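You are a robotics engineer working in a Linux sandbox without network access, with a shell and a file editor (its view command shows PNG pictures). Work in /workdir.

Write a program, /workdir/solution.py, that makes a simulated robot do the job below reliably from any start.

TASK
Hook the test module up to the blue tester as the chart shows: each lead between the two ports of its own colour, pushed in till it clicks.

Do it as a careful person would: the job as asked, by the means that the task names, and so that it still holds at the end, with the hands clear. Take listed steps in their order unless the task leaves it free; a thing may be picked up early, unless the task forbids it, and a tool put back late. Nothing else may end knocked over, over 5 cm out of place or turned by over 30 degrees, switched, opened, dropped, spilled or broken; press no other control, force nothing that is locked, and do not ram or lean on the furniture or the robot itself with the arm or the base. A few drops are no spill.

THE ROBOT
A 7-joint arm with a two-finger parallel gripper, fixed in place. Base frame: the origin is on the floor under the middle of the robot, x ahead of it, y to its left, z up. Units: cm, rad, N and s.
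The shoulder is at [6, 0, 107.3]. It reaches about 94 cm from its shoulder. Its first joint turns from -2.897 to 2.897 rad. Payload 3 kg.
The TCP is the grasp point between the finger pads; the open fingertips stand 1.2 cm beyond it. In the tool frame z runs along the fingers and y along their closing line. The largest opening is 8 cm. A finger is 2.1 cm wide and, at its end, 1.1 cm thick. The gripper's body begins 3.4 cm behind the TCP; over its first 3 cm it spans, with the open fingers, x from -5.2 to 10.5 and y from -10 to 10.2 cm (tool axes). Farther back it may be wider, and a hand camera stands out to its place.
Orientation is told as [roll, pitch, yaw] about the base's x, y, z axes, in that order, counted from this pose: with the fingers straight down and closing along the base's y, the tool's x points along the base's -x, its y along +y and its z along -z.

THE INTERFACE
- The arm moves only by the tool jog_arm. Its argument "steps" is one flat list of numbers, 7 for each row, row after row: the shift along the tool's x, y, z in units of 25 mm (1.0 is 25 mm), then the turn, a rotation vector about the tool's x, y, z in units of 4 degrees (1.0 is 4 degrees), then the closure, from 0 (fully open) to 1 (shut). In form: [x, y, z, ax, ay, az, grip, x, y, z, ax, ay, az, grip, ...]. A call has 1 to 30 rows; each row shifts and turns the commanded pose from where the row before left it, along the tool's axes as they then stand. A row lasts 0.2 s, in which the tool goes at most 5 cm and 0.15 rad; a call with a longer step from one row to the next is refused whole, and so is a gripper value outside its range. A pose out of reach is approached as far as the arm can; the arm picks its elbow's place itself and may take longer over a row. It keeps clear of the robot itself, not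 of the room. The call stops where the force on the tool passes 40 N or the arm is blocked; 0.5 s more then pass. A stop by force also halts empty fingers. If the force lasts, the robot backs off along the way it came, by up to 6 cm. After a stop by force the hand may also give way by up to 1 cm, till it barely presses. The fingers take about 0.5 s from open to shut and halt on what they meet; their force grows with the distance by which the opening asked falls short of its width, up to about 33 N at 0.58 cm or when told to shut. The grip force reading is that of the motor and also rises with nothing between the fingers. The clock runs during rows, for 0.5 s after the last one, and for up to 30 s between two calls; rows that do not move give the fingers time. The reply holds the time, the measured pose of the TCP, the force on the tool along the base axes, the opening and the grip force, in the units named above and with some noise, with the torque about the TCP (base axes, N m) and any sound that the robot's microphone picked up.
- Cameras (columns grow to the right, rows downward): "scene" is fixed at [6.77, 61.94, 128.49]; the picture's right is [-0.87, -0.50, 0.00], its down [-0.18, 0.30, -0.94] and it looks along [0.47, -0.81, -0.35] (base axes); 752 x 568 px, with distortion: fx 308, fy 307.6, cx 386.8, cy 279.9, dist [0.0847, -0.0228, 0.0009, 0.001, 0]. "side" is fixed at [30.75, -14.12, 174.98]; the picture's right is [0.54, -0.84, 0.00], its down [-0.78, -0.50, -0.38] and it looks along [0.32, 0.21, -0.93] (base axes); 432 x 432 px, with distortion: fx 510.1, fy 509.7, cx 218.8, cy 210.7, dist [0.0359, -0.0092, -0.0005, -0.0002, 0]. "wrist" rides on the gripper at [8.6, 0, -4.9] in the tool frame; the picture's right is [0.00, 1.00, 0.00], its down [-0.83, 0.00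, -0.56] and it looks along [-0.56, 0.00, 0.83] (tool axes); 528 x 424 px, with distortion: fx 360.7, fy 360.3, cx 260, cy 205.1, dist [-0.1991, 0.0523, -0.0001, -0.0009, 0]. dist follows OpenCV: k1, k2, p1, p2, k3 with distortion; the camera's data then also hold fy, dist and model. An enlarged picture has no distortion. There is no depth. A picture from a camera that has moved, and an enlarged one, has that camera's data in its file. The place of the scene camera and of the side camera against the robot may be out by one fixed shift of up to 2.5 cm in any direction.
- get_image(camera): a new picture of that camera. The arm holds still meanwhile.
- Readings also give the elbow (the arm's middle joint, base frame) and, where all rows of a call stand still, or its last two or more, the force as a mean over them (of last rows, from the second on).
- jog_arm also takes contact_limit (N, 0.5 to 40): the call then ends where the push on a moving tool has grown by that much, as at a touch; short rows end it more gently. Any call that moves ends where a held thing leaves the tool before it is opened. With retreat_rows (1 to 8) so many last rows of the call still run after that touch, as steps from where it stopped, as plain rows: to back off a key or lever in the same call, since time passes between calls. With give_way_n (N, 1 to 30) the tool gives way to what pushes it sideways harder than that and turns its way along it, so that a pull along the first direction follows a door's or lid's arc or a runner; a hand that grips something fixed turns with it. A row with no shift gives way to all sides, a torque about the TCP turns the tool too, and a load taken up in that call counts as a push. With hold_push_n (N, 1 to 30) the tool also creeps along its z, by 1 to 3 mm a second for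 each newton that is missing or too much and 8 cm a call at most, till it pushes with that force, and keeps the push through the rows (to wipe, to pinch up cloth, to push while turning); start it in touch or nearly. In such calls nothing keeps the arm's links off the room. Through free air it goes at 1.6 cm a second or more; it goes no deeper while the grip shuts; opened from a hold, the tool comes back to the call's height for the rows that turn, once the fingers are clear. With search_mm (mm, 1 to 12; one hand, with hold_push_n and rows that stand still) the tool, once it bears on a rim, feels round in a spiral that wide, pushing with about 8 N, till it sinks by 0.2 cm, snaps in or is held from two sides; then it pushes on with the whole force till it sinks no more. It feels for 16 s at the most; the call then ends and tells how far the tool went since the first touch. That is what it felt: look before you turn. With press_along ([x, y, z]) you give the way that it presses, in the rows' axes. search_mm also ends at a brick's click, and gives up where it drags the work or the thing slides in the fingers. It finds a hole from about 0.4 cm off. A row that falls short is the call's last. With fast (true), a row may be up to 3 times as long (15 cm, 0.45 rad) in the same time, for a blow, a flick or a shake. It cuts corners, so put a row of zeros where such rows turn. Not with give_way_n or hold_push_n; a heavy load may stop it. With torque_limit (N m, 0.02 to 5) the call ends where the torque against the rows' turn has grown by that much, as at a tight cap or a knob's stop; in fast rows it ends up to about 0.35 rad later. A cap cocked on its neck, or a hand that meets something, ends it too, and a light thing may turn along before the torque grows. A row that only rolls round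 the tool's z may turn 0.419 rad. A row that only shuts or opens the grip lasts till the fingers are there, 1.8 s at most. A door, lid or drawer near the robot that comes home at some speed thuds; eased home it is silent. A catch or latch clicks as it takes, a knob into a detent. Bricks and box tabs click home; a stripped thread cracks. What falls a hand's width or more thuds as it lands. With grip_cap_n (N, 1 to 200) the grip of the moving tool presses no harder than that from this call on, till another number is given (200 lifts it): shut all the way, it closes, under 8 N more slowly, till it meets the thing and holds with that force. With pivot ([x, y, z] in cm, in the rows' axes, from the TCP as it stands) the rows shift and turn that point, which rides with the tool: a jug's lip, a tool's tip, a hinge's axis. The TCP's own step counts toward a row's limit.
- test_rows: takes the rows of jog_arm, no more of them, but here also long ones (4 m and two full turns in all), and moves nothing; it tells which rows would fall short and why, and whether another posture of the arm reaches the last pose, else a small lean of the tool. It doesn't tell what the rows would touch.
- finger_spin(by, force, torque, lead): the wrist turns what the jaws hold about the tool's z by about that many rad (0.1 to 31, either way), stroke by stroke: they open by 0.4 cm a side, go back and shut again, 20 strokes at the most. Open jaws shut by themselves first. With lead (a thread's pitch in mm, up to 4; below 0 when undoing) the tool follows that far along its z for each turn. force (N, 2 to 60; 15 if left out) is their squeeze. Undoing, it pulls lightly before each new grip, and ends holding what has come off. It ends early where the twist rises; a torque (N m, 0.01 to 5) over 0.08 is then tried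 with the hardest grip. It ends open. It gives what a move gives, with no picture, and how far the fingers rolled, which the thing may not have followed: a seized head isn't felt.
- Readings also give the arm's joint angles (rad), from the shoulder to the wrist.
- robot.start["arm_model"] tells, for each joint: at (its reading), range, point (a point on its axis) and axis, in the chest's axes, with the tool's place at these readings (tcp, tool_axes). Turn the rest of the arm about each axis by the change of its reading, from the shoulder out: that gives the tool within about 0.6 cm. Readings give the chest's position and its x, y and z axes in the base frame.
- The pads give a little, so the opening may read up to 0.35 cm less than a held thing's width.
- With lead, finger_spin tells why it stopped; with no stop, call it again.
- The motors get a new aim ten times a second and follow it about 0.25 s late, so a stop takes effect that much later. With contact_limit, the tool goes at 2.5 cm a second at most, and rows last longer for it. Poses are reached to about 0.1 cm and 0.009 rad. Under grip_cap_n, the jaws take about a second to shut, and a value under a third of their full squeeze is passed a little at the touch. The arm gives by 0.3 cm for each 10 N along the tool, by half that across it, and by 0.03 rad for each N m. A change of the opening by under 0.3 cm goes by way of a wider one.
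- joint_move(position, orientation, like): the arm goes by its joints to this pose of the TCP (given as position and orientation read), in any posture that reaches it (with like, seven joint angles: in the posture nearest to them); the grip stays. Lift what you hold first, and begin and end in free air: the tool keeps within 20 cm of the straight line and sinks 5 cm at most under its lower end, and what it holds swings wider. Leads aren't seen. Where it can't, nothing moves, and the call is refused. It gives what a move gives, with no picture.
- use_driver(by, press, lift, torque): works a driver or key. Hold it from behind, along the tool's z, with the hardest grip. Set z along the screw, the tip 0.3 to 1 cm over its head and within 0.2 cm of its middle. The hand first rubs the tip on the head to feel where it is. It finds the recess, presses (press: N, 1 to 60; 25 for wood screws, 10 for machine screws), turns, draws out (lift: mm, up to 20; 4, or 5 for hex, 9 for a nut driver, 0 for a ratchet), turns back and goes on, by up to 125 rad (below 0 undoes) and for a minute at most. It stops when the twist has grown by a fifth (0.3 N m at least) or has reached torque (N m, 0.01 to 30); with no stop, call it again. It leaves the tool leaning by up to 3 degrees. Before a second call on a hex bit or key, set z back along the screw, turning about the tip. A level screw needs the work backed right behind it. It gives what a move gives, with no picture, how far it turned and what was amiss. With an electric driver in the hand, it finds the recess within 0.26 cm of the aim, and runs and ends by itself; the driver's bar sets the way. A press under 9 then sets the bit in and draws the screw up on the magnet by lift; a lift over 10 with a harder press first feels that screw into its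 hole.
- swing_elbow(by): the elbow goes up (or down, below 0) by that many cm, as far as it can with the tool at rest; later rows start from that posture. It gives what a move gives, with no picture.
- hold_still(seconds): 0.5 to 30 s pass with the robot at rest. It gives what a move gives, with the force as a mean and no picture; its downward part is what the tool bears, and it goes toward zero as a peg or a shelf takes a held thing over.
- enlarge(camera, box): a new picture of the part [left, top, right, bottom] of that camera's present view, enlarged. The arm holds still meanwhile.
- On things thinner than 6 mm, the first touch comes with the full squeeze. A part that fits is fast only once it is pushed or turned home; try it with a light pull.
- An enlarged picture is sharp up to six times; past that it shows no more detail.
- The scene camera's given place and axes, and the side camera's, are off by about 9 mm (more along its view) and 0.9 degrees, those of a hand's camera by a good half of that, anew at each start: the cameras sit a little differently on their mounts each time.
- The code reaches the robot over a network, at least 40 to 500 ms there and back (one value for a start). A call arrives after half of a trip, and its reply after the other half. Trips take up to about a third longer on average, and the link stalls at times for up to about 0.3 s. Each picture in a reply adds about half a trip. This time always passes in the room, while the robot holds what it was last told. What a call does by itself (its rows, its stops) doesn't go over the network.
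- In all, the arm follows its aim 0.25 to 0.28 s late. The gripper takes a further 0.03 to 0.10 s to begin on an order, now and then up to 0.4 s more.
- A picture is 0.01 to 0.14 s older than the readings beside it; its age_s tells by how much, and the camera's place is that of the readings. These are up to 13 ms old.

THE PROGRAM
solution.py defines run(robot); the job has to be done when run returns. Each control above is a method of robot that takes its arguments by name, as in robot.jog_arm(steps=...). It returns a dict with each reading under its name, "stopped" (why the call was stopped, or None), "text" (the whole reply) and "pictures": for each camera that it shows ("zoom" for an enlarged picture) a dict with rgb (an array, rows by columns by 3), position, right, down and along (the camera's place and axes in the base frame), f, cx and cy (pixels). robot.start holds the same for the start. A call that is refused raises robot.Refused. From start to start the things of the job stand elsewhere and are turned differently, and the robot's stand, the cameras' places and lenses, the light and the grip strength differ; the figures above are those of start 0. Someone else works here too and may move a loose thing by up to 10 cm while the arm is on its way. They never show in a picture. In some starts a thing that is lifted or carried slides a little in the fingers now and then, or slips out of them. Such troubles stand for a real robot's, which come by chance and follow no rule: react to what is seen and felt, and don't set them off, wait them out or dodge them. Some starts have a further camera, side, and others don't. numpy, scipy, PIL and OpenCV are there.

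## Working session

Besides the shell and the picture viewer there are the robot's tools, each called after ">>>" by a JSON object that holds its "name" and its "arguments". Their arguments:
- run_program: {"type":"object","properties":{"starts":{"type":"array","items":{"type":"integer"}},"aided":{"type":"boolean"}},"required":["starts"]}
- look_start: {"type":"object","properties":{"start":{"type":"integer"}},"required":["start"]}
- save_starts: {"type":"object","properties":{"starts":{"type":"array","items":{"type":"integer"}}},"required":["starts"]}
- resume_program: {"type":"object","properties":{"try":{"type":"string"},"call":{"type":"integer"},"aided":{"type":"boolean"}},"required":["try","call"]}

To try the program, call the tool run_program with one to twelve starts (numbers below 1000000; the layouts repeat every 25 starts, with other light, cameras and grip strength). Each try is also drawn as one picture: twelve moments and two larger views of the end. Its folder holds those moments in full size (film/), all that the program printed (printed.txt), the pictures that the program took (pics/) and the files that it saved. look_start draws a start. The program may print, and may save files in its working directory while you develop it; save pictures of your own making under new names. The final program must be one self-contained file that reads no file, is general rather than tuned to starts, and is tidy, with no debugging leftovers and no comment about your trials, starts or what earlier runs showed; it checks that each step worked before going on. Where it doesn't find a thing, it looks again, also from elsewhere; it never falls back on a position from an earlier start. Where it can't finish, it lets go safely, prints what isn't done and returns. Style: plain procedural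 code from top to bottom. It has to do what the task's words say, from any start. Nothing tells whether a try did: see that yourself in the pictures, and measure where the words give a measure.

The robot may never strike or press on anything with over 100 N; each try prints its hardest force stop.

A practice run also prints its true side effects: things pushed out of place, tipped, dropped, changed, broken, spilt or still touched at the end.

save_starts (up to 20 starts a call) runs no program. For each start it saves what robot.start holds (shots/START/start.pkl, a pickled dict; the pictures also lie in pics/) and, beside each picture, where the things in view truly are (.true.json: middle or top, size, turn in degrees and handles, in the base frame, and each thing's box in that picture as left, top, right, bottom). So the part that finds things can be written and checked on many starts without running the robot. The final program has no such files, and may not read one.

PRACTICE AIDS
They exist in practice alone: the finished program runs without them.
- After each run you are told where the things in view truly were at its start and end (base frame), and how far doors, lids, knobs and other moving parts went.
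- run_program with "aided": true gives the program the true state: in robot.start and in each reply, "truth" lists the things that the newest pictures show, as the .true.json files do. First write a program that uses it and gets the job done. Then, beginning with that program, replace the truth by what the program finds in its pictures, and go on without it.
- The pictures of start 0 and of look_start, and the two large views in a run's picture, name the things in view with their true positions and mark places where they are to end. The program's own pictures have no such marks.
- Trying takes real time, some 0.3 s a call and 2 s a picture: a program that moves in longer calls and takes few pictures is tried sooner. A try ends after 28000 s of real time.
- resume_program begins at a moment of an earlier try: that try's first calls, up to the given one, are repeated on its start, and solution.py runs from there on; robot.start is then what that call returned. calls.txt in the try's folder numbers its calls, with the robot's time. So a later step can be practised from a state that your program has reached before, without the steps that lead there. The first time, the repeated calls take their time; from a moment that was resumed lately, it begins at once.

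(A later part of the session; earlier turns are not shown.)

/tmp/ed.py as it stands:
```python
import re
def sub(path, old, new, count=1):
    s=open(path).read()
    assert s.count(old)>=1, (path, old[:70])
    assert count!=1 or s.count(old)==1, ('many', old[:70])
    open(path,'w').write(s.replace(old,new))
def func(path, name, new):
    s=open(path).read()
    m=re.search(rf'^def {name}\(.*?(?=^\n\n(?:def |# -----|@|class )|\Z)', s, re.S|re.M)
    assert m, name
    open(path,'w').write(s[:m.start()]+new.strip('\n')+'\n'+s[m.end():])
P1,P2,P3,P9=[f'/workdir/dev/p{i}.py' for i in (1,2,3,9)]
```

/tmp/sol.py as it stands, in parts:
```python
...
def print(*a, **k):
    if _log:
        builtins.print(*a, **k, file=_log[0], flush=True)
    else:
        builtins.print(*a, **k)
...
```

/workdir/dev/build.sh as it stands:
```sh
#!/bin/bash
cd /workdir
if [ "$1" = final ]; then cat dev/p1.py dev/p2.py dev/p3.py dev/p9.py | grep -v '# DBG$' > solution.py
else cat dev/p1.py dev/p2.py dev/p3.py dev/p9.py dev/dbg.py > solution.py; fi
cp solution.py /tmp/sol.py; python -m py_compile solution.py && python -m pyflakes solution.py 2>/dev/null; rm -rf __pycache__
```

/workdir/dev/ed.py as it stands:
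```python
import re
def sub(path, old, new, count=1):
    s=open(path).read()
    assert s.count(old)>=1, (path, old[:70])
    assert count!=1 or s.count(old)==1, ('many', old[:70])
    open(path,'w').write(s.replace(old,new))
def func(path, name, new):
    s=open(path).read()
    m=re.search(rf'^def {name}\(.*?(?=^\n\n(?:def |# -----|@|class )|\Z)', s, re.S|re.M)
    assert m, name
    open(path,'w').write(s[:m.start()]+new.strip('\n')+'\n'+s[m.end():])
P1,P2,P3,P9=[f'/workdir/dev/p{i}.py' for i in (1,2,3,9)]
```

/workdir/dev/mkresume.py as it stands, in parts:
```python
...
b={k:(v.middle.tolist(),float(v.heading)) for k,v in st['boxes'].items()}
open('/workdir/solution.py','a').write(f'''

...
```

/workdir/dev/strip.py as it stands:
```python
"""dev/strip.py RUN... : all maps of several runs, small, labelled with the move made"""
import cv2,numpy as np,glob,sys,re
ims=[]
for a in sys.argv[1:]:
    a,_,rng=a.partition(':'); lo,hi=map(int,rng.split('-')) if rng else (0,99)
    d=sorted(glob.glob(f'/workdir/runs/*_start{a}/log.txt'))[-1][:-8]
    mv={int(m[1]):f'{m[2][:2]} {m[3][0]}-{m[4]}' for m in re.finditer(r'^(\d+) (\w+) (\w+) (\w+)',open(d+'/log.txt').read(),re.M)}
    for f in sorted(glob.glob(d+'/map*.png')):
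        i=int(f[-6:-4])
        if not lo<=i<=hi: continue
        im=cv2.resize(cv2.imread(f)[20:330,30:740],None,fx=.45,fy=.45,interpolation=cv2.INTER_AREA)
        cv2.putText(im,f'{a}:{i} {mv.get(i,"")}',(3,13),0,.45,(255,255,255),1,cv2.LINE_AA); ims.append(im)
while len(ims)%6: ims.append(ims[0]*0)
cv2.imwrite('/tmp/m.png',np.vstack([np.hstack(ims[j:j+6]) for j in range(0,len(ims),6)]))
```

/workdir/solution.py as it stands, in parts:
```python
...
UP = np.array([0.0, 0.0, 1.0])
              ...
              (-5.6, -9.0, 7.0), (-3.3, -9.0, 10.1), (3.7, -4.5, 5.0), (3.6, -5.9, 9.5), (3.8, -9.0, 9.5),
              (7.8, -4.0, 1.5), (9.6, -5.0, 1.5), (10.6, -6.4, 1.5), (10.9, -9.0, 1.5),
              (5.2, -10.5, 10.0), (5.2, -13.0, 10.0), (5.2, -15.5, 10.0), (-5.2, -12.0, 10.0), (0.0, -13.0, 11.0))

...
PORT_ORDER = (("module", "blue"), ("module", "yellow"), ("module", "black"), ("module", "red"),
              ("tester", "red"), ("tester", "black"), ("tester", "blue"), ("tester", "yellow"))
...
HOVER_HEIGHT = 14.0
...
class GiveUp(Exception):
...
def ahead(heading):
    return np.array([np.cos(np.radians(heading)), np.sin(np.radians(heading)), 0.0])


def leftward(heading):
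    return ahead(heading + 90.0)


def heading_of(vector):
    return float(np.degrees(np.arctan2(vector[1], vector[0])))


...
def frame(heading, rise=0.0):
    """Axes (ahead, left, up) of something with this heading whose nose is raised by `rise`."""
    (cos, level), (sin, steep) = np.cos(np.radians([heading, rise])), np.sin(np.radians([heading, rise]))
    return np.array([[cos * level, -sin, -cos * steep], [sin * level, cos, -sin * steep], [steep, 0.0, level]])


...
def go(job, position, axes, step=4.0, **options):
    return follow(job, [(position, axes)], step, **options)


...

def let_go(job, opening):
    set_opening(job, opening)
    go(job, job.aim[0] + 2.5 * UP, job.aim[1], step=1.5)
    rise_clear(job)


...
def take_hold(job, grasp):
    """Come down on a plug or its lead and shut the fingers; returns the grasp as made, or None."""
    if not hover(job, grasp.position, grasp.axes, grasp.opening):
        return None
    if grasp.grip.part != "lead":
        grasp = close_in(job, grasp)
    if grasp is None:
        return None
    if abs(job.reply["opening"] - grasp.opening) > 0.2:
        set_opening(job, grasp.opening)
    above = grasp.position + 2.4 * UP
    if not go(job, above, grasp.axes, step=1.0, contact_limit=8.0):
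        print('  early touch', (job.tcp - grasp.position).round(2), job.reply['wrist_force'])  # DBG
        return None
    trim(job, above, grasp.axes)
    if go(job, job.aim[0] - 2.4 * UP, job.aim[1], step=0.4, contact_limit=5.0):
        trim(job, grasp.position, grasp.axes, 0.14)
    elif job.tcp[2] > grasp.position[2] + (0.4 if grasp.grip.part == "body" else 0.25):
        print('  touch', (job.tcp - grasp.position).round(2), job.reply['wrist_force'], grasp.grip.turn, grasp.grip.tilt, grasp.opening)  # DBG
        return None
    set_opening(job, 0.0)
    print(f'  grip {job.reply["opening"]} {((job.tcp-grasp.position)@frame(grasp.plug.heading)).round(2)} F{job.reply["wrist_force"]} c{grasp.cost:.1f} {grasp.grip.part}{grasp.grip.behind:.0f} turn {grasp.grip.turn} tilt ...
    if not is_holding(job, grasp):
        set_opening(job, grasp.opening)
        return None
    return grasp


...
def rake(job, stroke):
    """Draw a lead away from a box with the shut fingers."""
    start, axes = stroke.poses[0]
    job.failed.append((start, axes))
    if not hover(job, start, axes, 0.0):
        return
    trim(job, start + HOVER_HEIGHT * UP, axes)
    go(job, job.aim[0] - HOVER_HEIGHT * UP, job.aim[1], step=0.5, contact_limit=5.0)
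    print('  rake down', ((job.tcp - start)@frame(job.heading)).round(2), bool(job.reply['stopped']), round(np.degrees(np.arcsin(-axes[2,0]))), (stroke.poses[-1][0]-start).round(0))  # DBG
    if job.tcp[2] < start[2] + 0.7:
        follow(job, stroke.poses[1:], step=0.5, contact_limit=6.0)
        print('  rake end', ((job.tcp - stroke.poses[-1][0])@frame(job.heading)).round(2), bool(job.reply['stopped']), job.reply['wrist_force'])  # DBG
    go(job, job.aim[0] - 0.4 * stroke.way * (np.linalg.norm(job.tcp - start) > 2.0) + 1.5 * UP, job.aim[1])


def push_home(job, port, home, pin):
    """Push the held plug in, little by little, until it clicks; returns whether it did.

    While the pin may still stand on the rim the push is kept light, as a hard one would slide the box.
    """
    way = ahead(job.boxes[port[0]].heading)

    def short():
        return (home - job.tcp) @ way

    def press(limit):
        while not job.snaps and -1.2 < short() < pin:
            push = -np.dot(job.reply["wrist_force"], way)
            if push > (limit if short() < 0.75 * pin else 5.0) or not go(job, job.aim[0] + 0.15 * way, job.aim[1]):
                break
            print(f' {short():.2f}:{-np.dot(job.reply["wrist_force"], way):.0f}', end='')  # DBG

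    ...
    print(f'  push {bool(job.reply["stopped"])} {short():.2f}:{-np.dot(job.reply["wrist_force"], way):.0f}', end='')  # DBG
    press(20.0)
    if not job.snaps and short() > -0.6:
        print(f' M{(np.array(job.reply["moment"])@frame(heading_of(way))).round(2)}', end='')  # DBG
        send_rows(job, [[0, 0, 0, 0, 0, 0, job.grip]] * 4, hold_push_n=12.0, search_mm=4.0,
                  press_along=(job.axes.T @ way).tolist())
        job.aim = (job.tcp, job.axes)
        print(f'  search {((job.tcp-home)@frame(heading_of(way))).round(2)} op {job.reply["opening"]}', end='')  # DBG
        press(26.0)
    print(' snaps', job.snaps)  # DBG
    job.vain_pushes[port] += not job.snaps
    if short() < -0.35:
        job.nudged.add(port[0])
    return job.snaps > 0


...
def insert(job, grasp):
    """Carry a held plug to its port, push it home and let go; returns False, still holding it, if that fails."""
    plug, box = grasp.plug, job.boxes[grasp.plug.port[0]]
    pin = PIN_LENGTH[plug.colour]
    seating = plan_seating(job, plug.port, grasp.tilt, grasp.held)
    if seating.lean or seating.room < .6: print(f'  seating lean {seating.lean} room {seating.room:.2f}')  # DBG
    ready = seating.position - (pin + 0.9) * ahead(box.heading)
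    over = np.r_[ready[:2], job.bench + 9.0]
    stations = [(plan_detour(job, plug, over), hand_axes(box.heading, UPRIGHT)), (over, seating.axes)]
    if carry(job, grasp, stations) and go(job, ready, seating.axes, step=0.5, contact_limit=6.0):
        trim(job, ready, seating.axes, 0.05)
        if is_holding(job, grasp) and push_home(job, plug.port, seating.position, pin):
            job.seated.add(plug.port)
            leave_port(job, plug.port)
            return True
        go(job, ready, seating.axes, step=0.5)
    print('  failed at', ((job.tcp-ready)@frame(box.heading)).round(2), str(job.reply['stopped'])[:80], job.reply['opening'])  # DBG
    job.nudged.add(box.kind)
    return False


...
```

View /tmp/m.png

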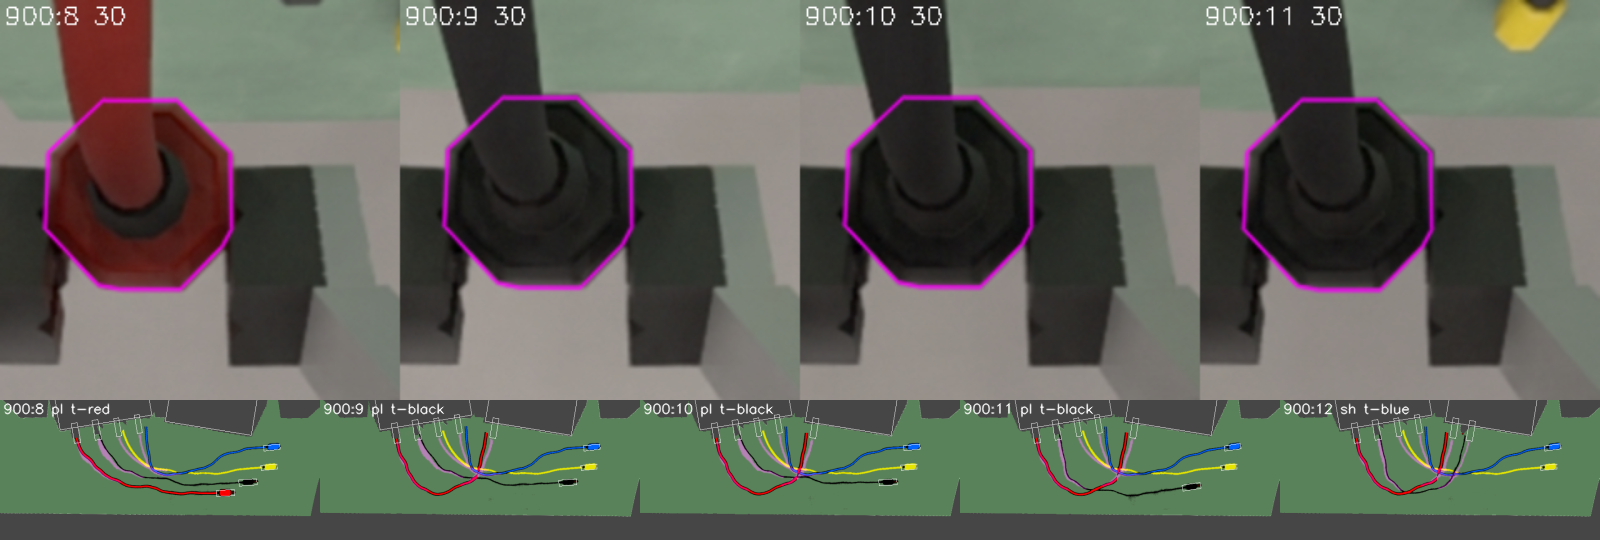

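```bash
cd /workdir; cat > /tmp/t9.py <<'E'
import re,glob,numpy as np
R=[]
for f in sorted(glob.glob('runs/0[123]*_start*/log.txt')):
    if int(f[5:8])<16: continue
    port=None; n=None
    for l in open(f):
        m=re.match(r'(\d+) \w+ (\w+) (\w+)',l)
        if m: port=m[2][0]+'-'+m[3]; n=m[1]
        m=re.search(r'push .* ([-\d.]+):-?\d+ M\[.*search \[([^\]]*)\] op [\d.]+(.*)',l)
        if m:
            o=np.array(m[2].split(),float); F=[int(x) for x in re.findall(r':(\d+)',m[3])]
            R.append((o[2],o[1],o[0],float(m[1]),port,max(F,default=0),'snaps 0' not in l and 'snaps' in l,f[5:8]+f[14:17].strip('/l')+':'+n))
print(len(R))
for r in sorted(R):
    if abs(r[0])>0.16 or abs(r[1])>0.2 or not r[6]: print(*r)
E
python /tmp/t9.py
```

```text
62
-0.8 -0.08 0.12 0.26 t-yellow 25 False 028807:23
-0.38 0.0 -0.48 1.39 t-black 26 False 031900:9
-0.3 0.05 -0.14 1.29 t-red 23 False 021516:10
-0.28 -0.01 -0.55 1.48 m-black 23 True 031911:7
-0.26 -0.01 -0.49 1.37 t-black 26 False 031900:10
-0.19 0.04 -0.04 0.08 t-red 20 True 020421:11
-0.18 0.09 -0.46 1.53 t-red 17 True 020418:5
-0.1 0.12 -0.84 0.86 t-yellow 0 False 028807:24
0.06 0.44 1.24 -1.22 m-red 0 False 023610:20
0.08 0.23 0.36 -0.32 t-red 23 False 027709:8
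0.19 0.02 -0.34 1.06 m-blue 13 True 021506:5
0.19 0.14 -0.24 0.24 t-yellow 26 False 028807:42
0.23 -0.06 0.08 -0.05 m-blue 30 False 0257:4
0.23 0.09 -0.36 0.74 m-blue 0 True 028808:1
0.25 -0.18 -0.07 0.8 m-blue 0 True 023610:7
0.3 -0.06 -0.07 0.32 t-black 16 True 019316:16
0.37 0.05 -0.22 0.83 m-blue 0 True 028823:1
0.38 -0.07 -0.39 1.57 m-black 17 True 021516:8
0.4 -0.12 -0.25 0.4 m-blue 26 False 0247:5
```

```bash
cd /workdir; python - <<'E'
import sys; sys.path.insert(0,'/tmp')
from ed import *
sub(P1,'''              (7.8, -4.0, 1.5), (9.6, -5.0, 1.5), (10.6, -6.4, 1.5), (10.9, -9.0, 1.5),
''','''              (3.9, -5.0, 6.0), (4.2, -6.4, 7.8), (7.8, -4.0, 1.5), (9.6, -5.0, 1.5), (10.6, -6.4, 1.5),
              (10.9, -9.0, 1.5), (0.0, -13.0, 11.0), (-5.2, -12.0, 10.0),
''')
sub(P1,'''              (5.2, -10.5, 10.0), (5.2, -13.0, 10.0), (5.2, -15.5, 10.0), (-5.2, -12.0, 10.0), (0.0, -13.0, 11.0))''','''              (5.2, -10.5, 10.0), (5.2, -13.0, 10.0), (5.2, -15.5, 10.0))''')
sub(P3,'''def let_go(job, opening):''','''def descend(job, depth):
    """Lower the fingers to the bench, the last bit slowly; returns whether they met nothing."""
    return all(go(job, job.aim[0] - part * UP, job.aim[1], step=step, contact_limit=5.0)
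               for part, step in ((depth - 0.6, 0.45), (0.6, 0.1)))


def let_go(job, opening):''')
sub(P3,'''    if go(job, job.aim[0] - 2.4 * UP, job.aim[1], step=0.4, contact_limit=5.0):''','''    if descend(job, 2.4):''')
sub(P3,'''    go(job, job.aim[0] - HOVER_HEIGHT * UP, job.aim[1], step=0.5, contact_limit=5.0)
''','''    descend(job, HOVER_HEIGHT)
''')
sub(P3,'''    While the pin may still stand on the rim the push is kept light, as a hard one would slide the box.
''','''    While the pin may still stand on the rim the push is kept light, as a hard one would slide the box.
    A plug that jams with the hand above or below the port sits tipped in the fingers and is levered level.
''')
sub(P3,'''        press(26.0)
''','''        press(18.0)
        too_low = home[2] - job.tcp[2]
        if not job.snaps and abs(too_low) > 0.15 and short() < 0.6 * pin:
            go(job, job.aim[0] + too_low * UP, job.aim[1], step=0.1)
            print(f'  LEVEL {((job.tcp-home)@frame(heading_of(way))).round(2)} F{(np.array(job.reply["wrist_force"])@frame(heading_of(way))).round()}', end='')  # DBG
        press(26.0)
''')
E
dev/build.sh; python - <<'E'
s=open('/workdir/solution.py').read()
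a='''    ready = seating.position - (pin + 0.9) * ahead(box.heading)
'''
assert a in s
s=s.replace(a,'''    job.fix = (PORT_ORDER.index(plug.port) + int(job.centre[0] > 55)) % 2 == 0
    if not job.vain_pushes[plug.port]:
        seating.axes = Rotation.from_rotvec(-np.radians(5.5) * leftward(box.heading)).as_matrix() @ seating.axes
        print('  PITCHED fix', job.fix)
'''+a)
s=s.replace('if not job.snaps and abs(too_low) > 0.15','if job.fix and not job.snaps and abs(too_low) > 0.15')
open('/workdir/solution.py','w').write(s)
E
python -m py_compile solution.py; rm -rf __pycache__
```

```text
(no output)
```

>>> {"name": "run_program", "arguments": {"starts": [3,4,8,18]}}

```text
start 3: the program ran to its end; ended at 1765 s after 839 calls; force stops 0; side effects: rig red lead module on the floor; rig red lead tester on the floor; picture: runs/032_start3/film.png
truly, at the start (base frame, cm): red lead middle [43.3, -15.6, 74.4]; red plug middle [63.9, 5.9, 75.0], turned 131.0 degrees; red plug middle [22.7, -37.2, 75.0], turned 133.0 degrees; black lead middle [37.3, -25.4, 74.4]; black plug middle [58.9, -4.9, 75.0], turned 128.0 degrees; black plug middle [15.8, -46.1, 75.0], turned 129.0 degrees; yellow lead middle [37.5, -35.2, 74.4]; yellow plug middle [60.3, -17.0, 74.9], turned -147.0 degrees; yellow plug middle [15.9, -55.3, 74.8], turned -47.0 degrees; blue lead middle [47.9, -25.7, 74.4]; blue plug middle [67.4, -3.8, 74.8], turned -37.0 degrees; blue plug middle [30.8, -49.3, 74.8], turned -23.0 degrees; blue tester middle [43.7, -51.0, 80.5], turned -137.0 degrees
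truly, at the end (base frame, cm): red lead middle [51.0, -6.2, 0.9]; red plug middle [40.1, 13.7, 1.0], turned -167.0 degrees; red plug middle [68.8, 1.8, 1.0], turned 154.0 degrees; black lead middle [44.8, -20.1, 76.1]; black plug middle [65.9, -19.8, 78.8], turned -40.0 degrees; black plug middle [41.8, -40.7, 78.8], turned 159.0 degrees; yellow lead middle [37.8, -29.9, 75.9]; yellow plug middle [60.2, -24.0, 78.7], turned -74.0 degrees; yellow plug middle [29.2, -51.8, 78.7], turned 132.0 degrees; blue lead middle [35.4, -26.9, 75.7]; blue plug middle [54.7, -28.3, 78.7], turned -58.0 degrees; blue plug middle [37.4, -44.3, 78.7], turned 126.0 degrees; test module middle [68.1, -28.3, 78.4], turned -142.0 degrees; blue tester middle [43.8, -51.0, 80.5], turned -137.0 degrees
NOT done no loose plug can be found and reached ['red in the module', 'red in the tester']

start 4: the program ran to its end; ended at 924 s after 501 calls; force stops 0; side effects: none; picture: runs/032_start4/film.png
truly, at the start (base frame, cm): red lead middle [39.1, 39.4, 74.4]; red plug middle [16.4, 58.8, 75.0], turned -136.0 degrees; red plug middle [61.7, 20.0, 75.0], turned -134.0 degrees; black lead middle [46.0, 44.2, 74.4]; black plug middle [24.8, 65.1, 75.0], turned -136.0 degrees; black plug middle [67.9, 24.1, 75.0], turned -132.0 degrees; yellow lead middle [38.0, 59.2, 74.4]; yellow plug middle [18.5, 81.2, 74.8], turned 41.0 degrees; yellow plug middle [57.4, 37.4, 74.8], turned 31.0 degrees; blue lead middle [43.0, 53.6, 74.6]; blue plug middle [21.0, 73.1, 74.8], turned 39.0 degrees; blue plug middle [64.8, 33.8, 74.8], turned -135.0 degrees
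truly, at the end (base frame, cm): red lead middle [28.9, 56.9, 76.2]; red plug middle [29.3, 78.8, 78.7], turned 33.0 degrees; red plug middle [49.6, 52.6, 78.7], turned -156.0 degrees; black lead middle [33.5, 52.1, 76.1]; black plug middle [34.6, 74.3, 78.8], turned 36.0 degrees; black plug middle [53.1, 48.2, 78.7], turned -159.0 degrees; yellow lead middle [43.0, 45.3, 75.8]; yellow plug middle [39.6, 69.4, 78.7], turned 35.0 degrees; yellow plug middle [63.1, 34.8, 78.7], turned -141.0 degrees; blue lead middle [39.8, 45.0, 76.0]; blue plug middle [44.9, 64.8, 78.7], turned -37.0 degrees; blue plug middle [56.2, 43.6, 78.8], turned -55.0 degrees; test module middle [42.4, 78.0, 78.4], turned -41.0 degrees; blue tester middle [63.6, 49.3, 80.5], turned -52.0 degrees; wiring chart middle [72.1, 75.5, 87.3], turned -44.0 degrees
All done 922.5 16

start 8: the program ran to its end; ended at 903 s after 512 calls; force stops 0; side effects: none; picture: runs/032_start8/film.png
truly, at the start (base frame, cm): red lead middle [23.7, 53.3, 74.5]; red plug middle [2.6, 74.2, 75.0], turned 162.0 degrees; red plug middle [42.6, 30.8, 75.0], turned -164.0 degrees; black lead middle [38.3, 36.6, 74.7]; black plug middle [30.2, 65.1, 75.0], turned -77.0 degrees; black plug middle [52.6, 11.2, 75.0], turned -144.0 degrees; yellow lead middle [38.6, 40.3, 74.3]; yellow plug middle [19.1, 62.4, 74.8], turned 45.0 degrees; yellow plug middle [58.1, 18.3, 74.8], turned 44.0 degrees; blue lead middle [48.3, 41.5, 74.3]; blue plug middle [26.6, 61.4, 74.8], turned 63.0 degrees; blue plug middle [70.1, 21.5, 74.8], turned 51.0 degrees
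truly, at the end (base frame, cm): red lead middle [27.3, 51.7, 76.1]; red plug middle [26.4, 73.8, 78.8], turned 4.0 degrees; red plug middle [47.7, 47.8, 78.7], turned -153.0 degrees; black lead middle [31.6, 47.1, 76.2]; black plug middle [31.4, 68.9, 78.8], turned 50.0 degrees; black plug middle [51.8, 44.0, 78.7], turned -113.0 degrees; yellow lead middle [41.9, 40.5, 76.1]; yellow plug middle [36.3, 63.8, 78.7], turned 43.0 degrees; yellow plug middle [63.9, 32.4, 78.6], turned -134.0 degrees; blue lead middle [41.8, 39.7, 76.3]; blue plug middle [41.2, 58.9, 78.7], turned -37.0 degrees; blue plug middle [55.7, 40.0, 78.9], turned 26.0 degrees; test module middle [39.5, 72.2, 78.4], turned -44.0 degrees; wiring chart middle [67.0, 72.6, 87.3], turned -41.0 degrees; blue tester middle [62.0, 46.8, 80.5], turned -43.0 degrees
All done 901.3 14

start 18: the program ran to its end; ended at 7361 s after 2932 calls; force stops 0; side effects: none; picture: runs/032_start18/film.png
truly, at the start (base frame, cm): red lead middle [4.0, 45.9, 74.4]; red plug middle [-25.8, 46.2, 75.0], turned -96.0 degrees; red plug middle [33.8, 45.7, 75.0], turned -94.0 degrees; black lead middle [-3.0, 50.5, 74.4]; black plug middle [-32.8, 50.2, 75.0], turned -102.0 degrees; black plug middle [26.7, 49.2, 75.0], turned -111.0 degrees; yellow lead middle [5.2, 54.3, 74.4]; yellow plug middle [-24.0, 54.0, 74.8], turned 85.0 degrees; yellow plug middle [34.4, 55.7, 74.8], turned 89.0 degrees; blue lead middle [15.7, 54.0, 74.3]; blue plug middle [-13.3, 58.0, 74.8], turned 91.0 degrees; blue plug middle [44.7, 49.6, 74.8], turned 80.0 degrees; test module middle [-15.1, 73.8, 78.4], turned 11.0 degrees
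truly, at the end (base frame, cm): red lead middle [-23.8, 42.5, 65.7]; red plug middle [-24.1, 64.2, 78.8], turned -49.0 degrees; red plug middle [-24.0, 35.9, 39.6], turned -79.0 degrees; black lead middle [-0.6, 51.1, 76.0]; black plug middle [-17.1, 65.3, 78.8], turned 117.0 degrees; black plug middle [14.7, 64.6, 78.7], turned -88.0 degrees; yellow lead middle [11.2, 54.6, 75.9]; yellow plug middle [-10.2, 66.4, 78.7], turned 96.0 degrees; yellow plug middle [31.5, 64.9, 78.8], turned -9.0 degrees; blue lead middle [12.1, 54.7, 75.9]; blue plug middle [-3.3, 67.6, 78.7], turned 18.0 degrees; blue plug middle [20.3, 64.5, 78.9], turned 4.0 degrees; test module middle [-15.1, 73.9, 78.4], turned 10.0 degrees
NOT done too many attempts ['red in the tester']
```

```bash
cd /workdir; dev/build.sh; grep -h -A3 "PITCHED" runs/032_*/log.txt | grep "PITCHED\|push" | paste - - | cut -c1-250; for s in 3 18; do grep "^[0-9]" runs/032_start$s/log.txt | cut -c1-40 | tr '\n' ';'; echo; done
```

```text
  PITCHED fix True	  push True 1.35:1 M[0.04 0.1  0.02]  search [-0.56 -0.03 -0.17] op 1.55 snaps 1
  PITCHED fix False	  push False 0.74:4 0.66:6 0.48:7 0.39:8 0.18:9 snaps 1
  PITCHED fix True	  push True 1.72:1 M[-0.02  0.02  0.02]  search [-0.7   0.01 -0.3 ] op 1.93 0.70:4 0.69:8 0.65:13 0.57:16 0.50:19  LEVEL [-0.39  0.01 -0.25] F[-13.  -0.  -0.] 0.26:14 snaps 1
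  PITCHED fix False	  push True 1.65:1 M[ 0.02  0.01 -0.02]  search [-0.75 -0.05 -0.37] op 1.9 0.75:4 0.75:9 0.74:11 0.65:17 0.59:19 0.56:20 0.48:24 0.30:25 0.16:26 snaps 0
  PITCHED fix False	  push True 1.58:1 M[ 0.02 -0.04 -0.02]  search [-0.55 -0.02 -0.27] op 1.89 0.55:4 0.55:8 0.53:11 0.45:15 0.40:17 0.35:19 0.11:16 0.04:16 snaps 1
  PITCHED fix True	  push False 0.68:6 M[0.08 0.17 0.03]  search [-0.14  0.05  0.2 ] op 1.54 snaps 1
  PITCHED fix False	  push True 1.32:1 M[ 0.02 -0.01 -0.01]  search [-0.74 -0.12 -0.43] op 1.55 0.74:4 0.72:10 snaps 0
  PITCHED fix True	  push True 1.15:2 M[-0.02  0.02  0.01]  search [-0.55 -0.15 -0.27] op 1.53 0.55:2 0.55:9 0.54:12 0.39:12 0.25:11 snaps 1
  PITCHED fix False	  push True 0.98:1 M[-0.01  0.05 -0.04]  search [-0.18 -0.03 -0.11] op 1.56 snaps 1
  PITCHED fix True	  push True 1.68:1 M[-0.01  0.03  0.02]  search [-0.74 -0.05 -0.3 ] op 1.92 0.74:4 0.73:8 0.71:12 0.63:15 0.59:17 0.50:21  LEVEL [-0.35 -0.04 -0.26] F[-15.  -2.  -1.] 0.22:16 snaps 1
  PITCHED fix False	  push True 1.66:2 M[-0.01 -0.01  0.01]  search [-0.63 -0.01 -0.23] op 1.93 0.62:4 0.63:8 0.60:11 0.53:15 0.49:16 0.22:15 0.11:15 snaps 1
  PITCHED fix False	  push True 1.54:1 M[ 0.01  0.03 -0.03]  search [-1.52  0.02  0.11] op 1.96 snaps 0
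  PITCHED fix False	  push True 1.56:1 M[-0.01 -0.   -0.01]  search [-0.63 -0.03 -0.4 ] op 1.92 0.64:3 0.63:8 0.61:15 0.55:15 0.51:18 0.45:22 0.37:27 snaps 0
  PITCHED fix True	  push True 1.27:1 M[ 0.01  0.01 -0.04]  search [-0.99  0.36 -0.06] op 1.57 snaps 0
  PITCHED fix False	  push False 0.69:6 M[-0.01  0.16  0.  ]  search [-0.24  0.02 -0.19] op 1.56 snaps 1
  PITCHED fix True	  push True 0.97:1 M[-0.01 -0.01 -0.06]  search [-0.44 -0.06 -0.34] op 1.53 0.44:10 0.31:14 0.18:15 0.10:14 snaps 1
  PITCHED fix False	  push True 1.09:2 M[ 0.02  0.01 -0.01]  search [-0.55 -0.03 -0.32] op 1.53 0.55:4 0.54:13 0.42:15 0.30:13 0.21:14 snaps 1
  PITCHED fix True	  push True 1.63:1 M[ 0.03 -0.02 -0.03]  search [-0.65 -0.04 -0.28] op 1.91 0.65:4 0.65:9 0.56:15 0.53:16 0.46:21  LEVEL [-0.34 -0.05 -0.24] F[-16.  -2.   0.] 0.25:17 0.10:18 snaps 1
  PITCHED fix False	  push True 1.66:3 M[-0.01  0.02  0.05]  search [-0.61 -0.05 -0.27] op 1.93 0.62:6 0.62:9 0.60:12 0.51:17 0.46:19 0.24:18 0.08:19 snaps 1
  PITCHED fix True	  push True 1.72:1 M[-0.01  0.04  0.02]  search [-0.71 -0.02 -0.28] op 1.92 0.71:5 0.70:9 0.67:12 0.60:14 0.56:17 0.30:15 0.22:17 snaps 1
  PITCHED fix False	  push True 1.71:3 M[ 0.04 -0.02  0.01]  search [-0.7   0.01 -0.29] op 1.93 0.70:5 0.70:10 0.66:12 0.61:16 0.56:18 0.51:20 0.28:18 0.17:17 snaps 1
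  PITCHED fix True	  push False 0.81:8 M[0.  0.1 0. ]  search [-0.31  0.07 -0.05] op 1.56 snaps 1
  PITCHED fix False	  push False 0.79:5 0.74:6 M[ 0.01  0.17 -0.03]  search [-0.24 -0.04 -0.13] op 1.56 snaps 1
  PITCHED fix True	  push True 0.98:-1 M[0.   0.08 0.04]  search [-0.34  0.1  -0.17] op 1.54 snaps 1
  PITCHED fix False	  push False 0.79:4 0.66:8 0.60:10 0.38:8 0.23:9 snaps 1
  PITCHED fix True	  push True 1.67:1 M[-0.04 -0.01 -0.03]  search [-0.73 -0.   -0.43] op 1.93 0.73:6 0.72:11 0.72:15 0.70:20  LEVEL [-0.68  0.02 -0.42] F[-13.  -1.  -4.] 0.68:20 0.64:23 0.60:26 snaps 0
  PITCHED fix False	  push True 1.62:2 M[-0.04  0.01 -0.01]  search [-0.6   0.12 -0.24] op 1.93 0.60:6 0.59:10 0.56:13 0.50:14 0.42:18 0.25:15 0.06:15 snaps 1
  PITCHED fix True	  push True 1.63:1 M[ 0.01 -0.01 -0.03]  search [-0.67  0.03 -0.39] op 1.93 0.67:4 0.66:12 0.65:12 0.60:16 0.56:18 0.51:22  LEVEL [-0.45  0.03 -0.34] F[-18.  -0.  -2.] 0.43:20 0.39:22 0.17:21 0.07:23 snaps 1
  PITCHED fix False	  push True 1.47:1 1.47:4 1.47:10 M[-0.04  0.03  0.  ]  search [-0.4   0.08 -0.22] op 1.9 0.40:4 0.41:7 0.38:12 0.30:15 0.24:18 -0.08:14 snaps 1
  PITCHED fix True	  push True 1.07:2 M[ 0.01 -0.04  0.01]  search [-0.16  0.11 -0.23] op 1.55 snaps 1
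  PITCHED fix False	  push True 1.02:2 M[-0.01 -0.01 -0.03]  search [-0.44  0.1  -0.22] op 1.56 0.44:4 0.44:9 0.44:12 0.19:12 0.09:12 snaps 1
0 rake module yellow t 59.0 8 / 8;1 shift module yellow t 93.5 8 / 8;2 plug_in module blue t 144.6 8 / 8;3 shift tester yellow t 232.4 7 / 7;4 plug_in module yellow t 282.4 7 / 7;5 plug_in module black t 348.7 6 / 6;6 plug_in module red t 424.9 5 / 5;7 shift tester red t 502.5 4 / 4;8 rake tester blue t 546.5 4 / 4;9 shift tester yellow t 586.9 4 / 4;10 rake tester blue t 645.4 4 / 4;11 shift tester black t 681.3 4 / 4;12 lay_out module red t 773.0 3 / 4;13 shift tester black t 926.6 3 / 5;14 shift tester yellow t 1013.2 3 / 5;15 shift tester black t 1096.3 3 / 5;16 plug_in tester black t 1179.3 3 / 5;17 plug_in tester black t 1311.0 3 / 5;18 plug_in tester blue t 1417.5 2 / 4;19 plug_in tester blue t 1556.4 2 / 4;20 plug_in tester yellow t 1662.2 1 / 3;
0 plug_in module blue t 51.8 8 / 8;1 plug_in module yellow t 120.3 7 / 7;2 plug_in module black t 186.2 6 / 6;3 plug_in module red t 253.9 5 / 5;4 plug_in module red t 339.3 5 / 5;5 lay_out module red t 429.4 3 / 4;6 lay_out module red t 551.9 3 / 4;7 lay_out module red t 692.0 3 / 4;8 lay_out module red t 832.5 3 / 4;9 lay_out module red t 971.7 3 / 4;10 lay_out module red t 1113.6 3 / 4;11 plug_in tester black t 1251.4 3 / 4;12 lay_out module red t 1348.3 2 / 3;13 lay_out module red t 1487.3 2 / 3;14 lay_out module red t 1628.3 2 / 3;15 plug_in tester blue t 1767.5 2 / 3;16 lay_out module red t 1867.2 1 / 2;17 lay_out module red t 2008.3 1 / 2;18 lay_out module red t 2152.6 1 / 2;19 plug_in tester yellow t 2294.5 1 / 2;20 plug_in tester yellow t 2398.6 1 / 2;21 lay_out module red t 2485.6 0 / 1;22 lay_out module red t 2627.6 0 / 1;23 lay_out module red t 2763.9 0 / 1;24 lay_out module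 red t 2900.9 0 / 1;25 lay_out module red t 3044.3 0 / 1;26 lay_out module red t 3184.5 0 / 1;27 lay_out module red t 3324.7 0 / 1;28 lay_out module red t 3461.8 0 / 1;29 lay_out module red t 3602.0 0 / 1;30 lay_out module red t 3740.5 0 / 1;31 lay_out module red t 3881.7 0 / 1;32 lay_out module red t 4020.4 0 / 1;33 lay_out module red t 4161.8 0 / 1;34 lay_out module red t 4301.7 0 / 1;35 lay_out module red t 4441.9 0 / 1;36 lay_out module red t 4580.2 0 / 1;37 lay_out module red t 4715.4 0 / 1;38 lay_out module red t 4852.9 0 / 1;39 lay_out module red t 4996.1 0 / 1;40 lay_out module red t 5137.3 0 / 1;41 lay_out module red t 5279.0 0 / 1;42 lay_out module red t 5425.1 0 / 1;43 lay_out module red t 5569.3 0 / 1;44 lay_out module red t 5709.8 0 / 1;45 lay_out module red t 5852.2 0 / 1;46 lay_out module red t 5994.5 0 / 1;47 lay_out module red t 6134.5 0 / 1;48 lay_out module red t 6273.0 0 / 1;49 lay_out module red t 6416.0 0 / 1;50 lay_out module red t 6555.4 0 / 1;51 lay_out module red t 6693.2 0 / 1;52 lay_out module red t 6831.3 0 / 1;53 lay_out module red t 6972.6 0 / 1;54 lay_out module red t 7116.6 0 / 1;55 lay_out module red t 7258.5 0 / 1;
```

```bash
cd /workdir; python dev/strip.py 3:0-23 18:0-23; ls runs | tail -5
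```

```text
031_start916
032_start18
032_start3
032_start4
032_start8
```

View /tmp/m.png

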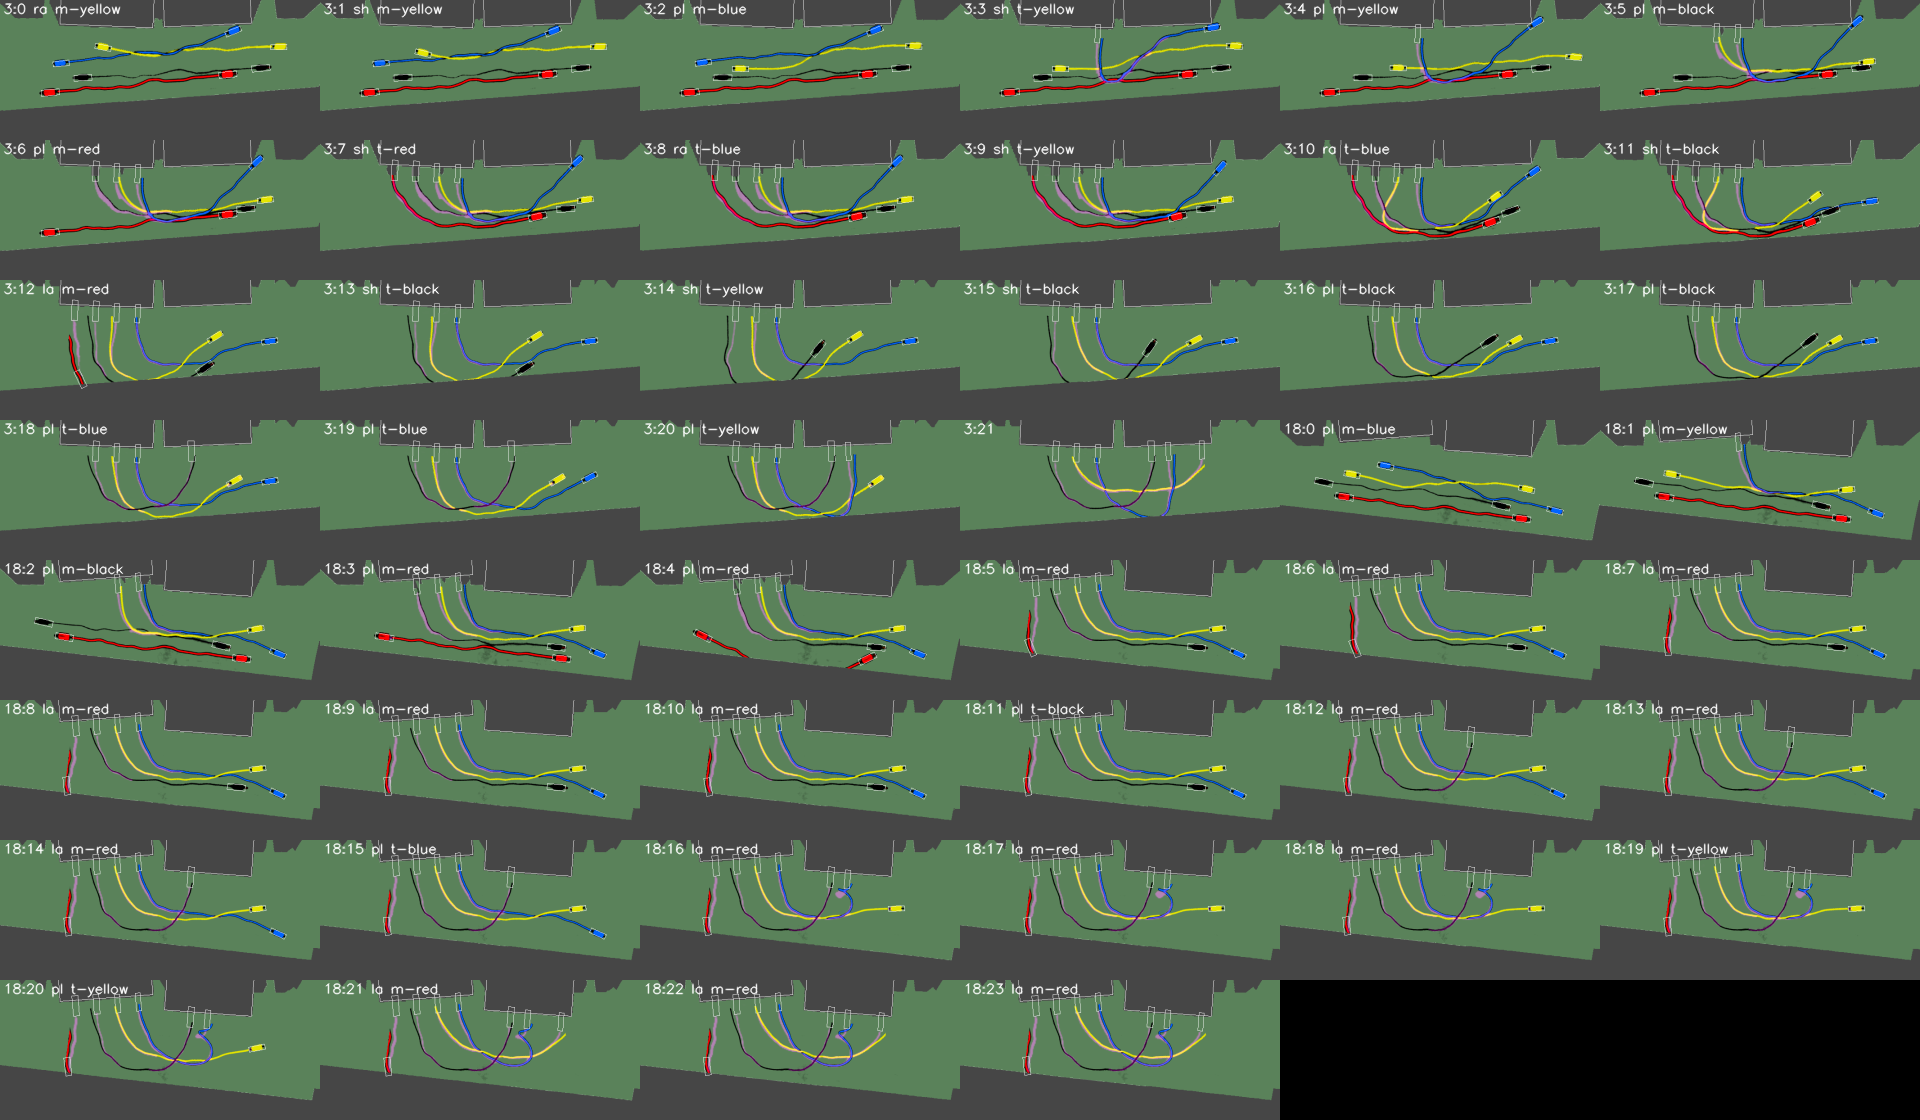

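```bash
cd /workdir; awk '/^6 plug_in/,/^14 shift/' runs/032_start3/log.txt | cut -c1-220; echo ======; awk '/^3 plug_in/,/^8 lay_out/' runs/032_start18/log.txt | cut -c1-220
```

```text
6 plug_in module red t 424.9 5 / 5
  look q1.00 d[ 0.04  0.04 -0.01] h0.8 r-0.1
  look q1.00 d[ 0.04  0.04 -0.  ] h0.8 r-0.0
  grip 1.93 [0.06 0.01 0.05] F[0.4, -0.5, 0.7] c0.0 body1 turn 0 tilt 20.0 op 3.8 cov False
  carry h0.0 True None 1.93 F[0.7, -0.2, -0.6] q[-0.1  0.4  0.2  2.3  0.7  0.2 -1.4]
  PITCHED fix False
  carry h0.0 True None 1.93 F[1.0, -0.4, -0.5] q[ 0.6  0.8 -0.7  2.   0.5  0.2  0.5]
  push True 1.66:2 M[-0.01 -0.01  0.01]  search [-0.63 -0.01 -0.23] op 1.93 0.62:4 0.63:8 0.60:11 0.53:15 0.49:16 0.22:15 0.11:15 snaps 1
   sh t-red 0.0+3.6   sh t-black 1.5+4.4   sh t-blue 1.5+4.6   sh t-yellow 1.7+4.3   ra t-blue 2.0+2.2
7 shift tester red t 502.5 4 / 4
  look q1.00 d[-0.03 -0.05  0.  ] h-0.7 r-0.0
  look q1.00 d[-0.04 -0.05 -0.  ] h-0.6 r-0.0
  touch [-0.05 -0.01  0.69] [0.9, 0.1, 2.4] 0 4.0 2.8
   sh t-black 1.5+4.4   sh t-blue 1.5+4.6   sh t-yellow 1.7+4.3   sh t-red 2.0+3.6   ra t-blue 2.0+2.2   ra t-red 4.0+inf
8 rake tester blue t 546.5 4 / 4
  rake down [ 0.12 -0.04  0.15] False 23 [-4.  1. -0.]
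  rake end [ 0.15 -0.08  0.19] False [0.1, 0.3, -0.4]
   sh t-black 1.5+5.4   sh t-blue 1.5+8.9   sh t-yellow 1.7+4.0   sh t-red 2.0+3.9   ra t-red 4.0+inf   ra t-blue 4.0+2.1   ra t-yellow 5.5+2.6   ra t-black 5.5+19.4
9 shift tester yellow t 586.9 4 / 4
  look q1.00 d[-0.01  0.04  0.  ] h0.5 r-0.0
  look q1.00 d[-0.02  0.05 -0.  ] h0.5 r-0.0
  grip 1.59 [0.03 0.06 0.08] F[0.2, -0.3, 0.5] c1.1 body0 turn 0 tilt 4.0 op 3.5 cov False
  carry h0.0 True None 1.59 F[-0.3, 0.2, 0.2] q[-0.9  0.3 -0.1  2.6 -0.2  0.2  1.4]
   sh t-blue -3.0+14.3   ra t-blue -0.5+1.4
10 rake tester blue t 645.4 4 / 4
  rake down [0.16 0.08 0.18] False 23 [-10.   3.  -0.]
  rake end [0.05 0.15 0.15] False [-0.6, -0.5, -0.1]
   sh t-blue 1.5+11.6   sh t-black 1.5+2.1   sh t-red 2.0+4.7
11 shift tester black t 681.3 4 / 4
  look q0.93 d[0.02 0.04 0.  ] h-1.2 r-0.0
  look q0.95 d[0.04 0.05 0.  ] h-1.0 r-0.0
  grip 1.96 [ 0.01 -0.02  0.01] F[0.2, 0.0, 1.0] c0.5 body0 turn 0 tilt 4.0 op 3.8 cov False
  carry h0.0 True None 1.95 F[0.2, 0.0, 0.1] q[-0.6  0.3 -0.2  2.6 -0.1  0.3  2. ]
   la m-red -12.0+0.4
12 lay_out module red t 773.0 3 / 4
  port grip 1.96 F[0.0, -0.4, 0.9]
  pulled out 1.96 F[-0.7, 0.5, -0.7]
  PITCHED fix False
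  carry h0.0 True None 1.96 F[-0.2, 0.1, -0.1] q[ 0.4  0.7 -0.6  2.1 -0.1  0.2  0.9]
  push True 1.54:1 M[ 0.01  0.03 -0.03]  search [-1.52  0.02  0.11] op 1.96 snaps 0
  failed at [ 0.3  -0.12  0.07] None 1.96
  carry h0.0 True None 1.96 F[-0.1, 0.7, -0.6] q[ 0.5  0.6 -0.6  2.2 -0.1  0.2  1. ]
  again [None, array([0.01, 0.03, 0.  ]), array([ 0.04,  0.02, -0.  ])]
  again [array([ 0.02, -0.03,  0.  ]), array([-0.03,  0.03,  0.  ]), array([ 0.04,  0.03, -0.  ])]
   sh t-black -2.0+2.3
13 shift tester black t 926.6 3 / 5
  look q0.98 d[ 0.1  -0.02  0.01] h-0.4 r0.0
  look q0.93 d[ 0.13 -0.01  0.  ] h-0.5 r0.0
  grip 1.92 [-0.06 -0.04  0.03] F[-0.2, 0.0, -0.2] c0.8 body0 turn 0 tilt 4.0 op 3.8 cov False
  carry h0.0 True None 1.92 F[0.1, 0.1, 0.2] q[-0.7  0.2 -0.   2.6 -0.2  0.3  2.1]
   sh t-yellow 0.8+2.3   ra t-black 1.0+2.7   sh t-black 2.0+1.4   ra t-yellow 2.5+1.2
14 shift tester yellow t 1013.2 3 / 5
======
3 plug_in module red t 253.9 5 / 5
  look q1.00 d[ 0.08 -0.01 -0.01] h2.1 r-0.1
  look q1.00 d[ 0.08 -0.01 -0.  ] h2.2 r-0.0
  grip 1.96 [ 0.02 -0.05  0.04] F[-0.8, 0.1, -0.6] c0.0 body1 turn 0 tilt 20.0 op 3.8 cov False
  carry h0.0 True None 1.9 F[0.5, 0.8, -1.2] q[ 1.9  0.4  0.2  2.3  0.7  0.3 -1.7]
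  PITCHED fix False
  carry h0.0 True None 1.9 F[0.6, 1.1, -0.7] q[ 2.4  0.7 -0.3  2.   0.3  0.1  0.1]
  push True 1.65:1 M[ 0.02  0.01 -0.02]  search [-0.75 -0.05 -0.37] op 1.9 0.75:4 0.75:9 0.74:11 0.65:17 0.59:19 0.56:20 0.48:24 0.30:25 0.16:26 snaps 0
  failed at [ 0.09 -0.01  0.  ] None 1.9
  carry h0.0 True None 1.9 F[-0.1, 0.5, -1.3] q[ 1.4  0.5  0.7  2.3 -0.   0.2 -1.1]
  again [None, array([0.04, 0.06, 0.  ]), array([ 0.2,  0.1, -0. ])]
  again [array([0.15, 0.06, 0.  ]), array([0.03, 0.09, 0.  ]), array([ 0.18,  0.08, -0.  ])]
   pl m-red 0.0+0.0
4 plug_in module red t 339.3 5 / 5
  look q1.00 d[ 0.13  0.02 -0.01] h0.6 r-0.1
  look q1.00 d[ 0.11  0.01 -0.  ] h0.6 r-0.0
  grip 1.91 [ 0.04 -0.09  0.01] F[0.5, 0.0, -0.3] c0.0 body1 turn 0 tilt 20.0 op 3.8 cov False
  carry h0.0 True None 1.91 F[-0.1, 0.1, -0.7] q[ 1.9  0.4  0.2  2.3  0.7  0.2 -1.3]
  carry h0.0 True None 1.91 F[-1.4, -1.3, -1.3] q[ 2.4  0.7 -0.3  1.9  0.3  0.2  0.1]
  push False 0.62:4 0.49:5 0.37:8 0.32:9 0.29:12 0.22:15 -0.05:12 -0.22:12 snaps 1
   la m-red -12.0+0.6
5 lay_out module red t 429.4 3 / 4
  port grip 1.93 F[0.3, -0.9, -1.1]
  pulled out 1.93 F[0.2, 0.4, 0.4]
  carry h0.0 True None 1.93 F[-0.2, -1.3, -0.3] q[ 1.6  0.7  0.4  1.9 -0.9  0.4  0.9]
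  push False 0.69:5 0.65:8 0.58:9 0.54:12 0.44:15 0.23:14 0.11:13 snaps 1
  again [array([ 0.18,  0.08, -0.  ]), array([0.04, 0.1 , 0.  ]), array([ 0.21,  0.14, -0.  ])]
   la m-red -10.0+0.6
6 lay_out module red t 551.9 3 / 4
  port grip 1.95 F[-1.1, -2.1, -0.6]
  pulled out 1.95 F[0.6, -0.2, -0.4]
  SHORT [ 26.8  -8.  -12.7] 0.47 [ 2.124  1.304  0.808  0.545 -0.742  1.124 -0.3  ]
  carry h0.0 True None 1.95 F[0.8, -1.3, -0.7] q[ 1.5  0.7  0.5  1.9 -1.   0.4  1. ]
  push True 1.26:1 1.19:1 1.10:2 1.00:4 0.93:5 0.70:4 0.57:5 0.51:8 0.41:11 0.35:14 0.28:17 0.05:12 snaps 1
  again [array([ 0.15,  0.01, -0.  ]), array([0.05, 0.03, 0.  ]), array([ 0.21,  0.07, -0.  ])]
   la m-red -7.0+0.6
7 lay_out module red t 692.0 3 / 4
  port grip 1.94 F[0.3, 0.9, 1.3]
  pulled out 1.9 F[-0.1, -0.6, 0.4]
  SHORT [ 27.2  -6.7 -14.4] 0.45 [ 2.098  1.255  0.843  0.613 -0.754  1.147 -0.286]
  carry h0.0 True None 1.9 F[-0.7, -0.7, -0.2] q[ 1.5  0.7  0.5  1.9 -1.   0.4  1. ]
  push False 0.61:4 0.48:7 0.44:9 0.36:12 0.29:13 0.13:12 -0.01:11 snaps 1
  again [array([ 0.17,  0.06, -0.  ]), array([0.06, 0.07, 0.  ]), array([ 0.21,  0.11, -0.  ])]
   la m-red -3.0+0.6
8 lay_out module red t 832.5 3 / 4
```

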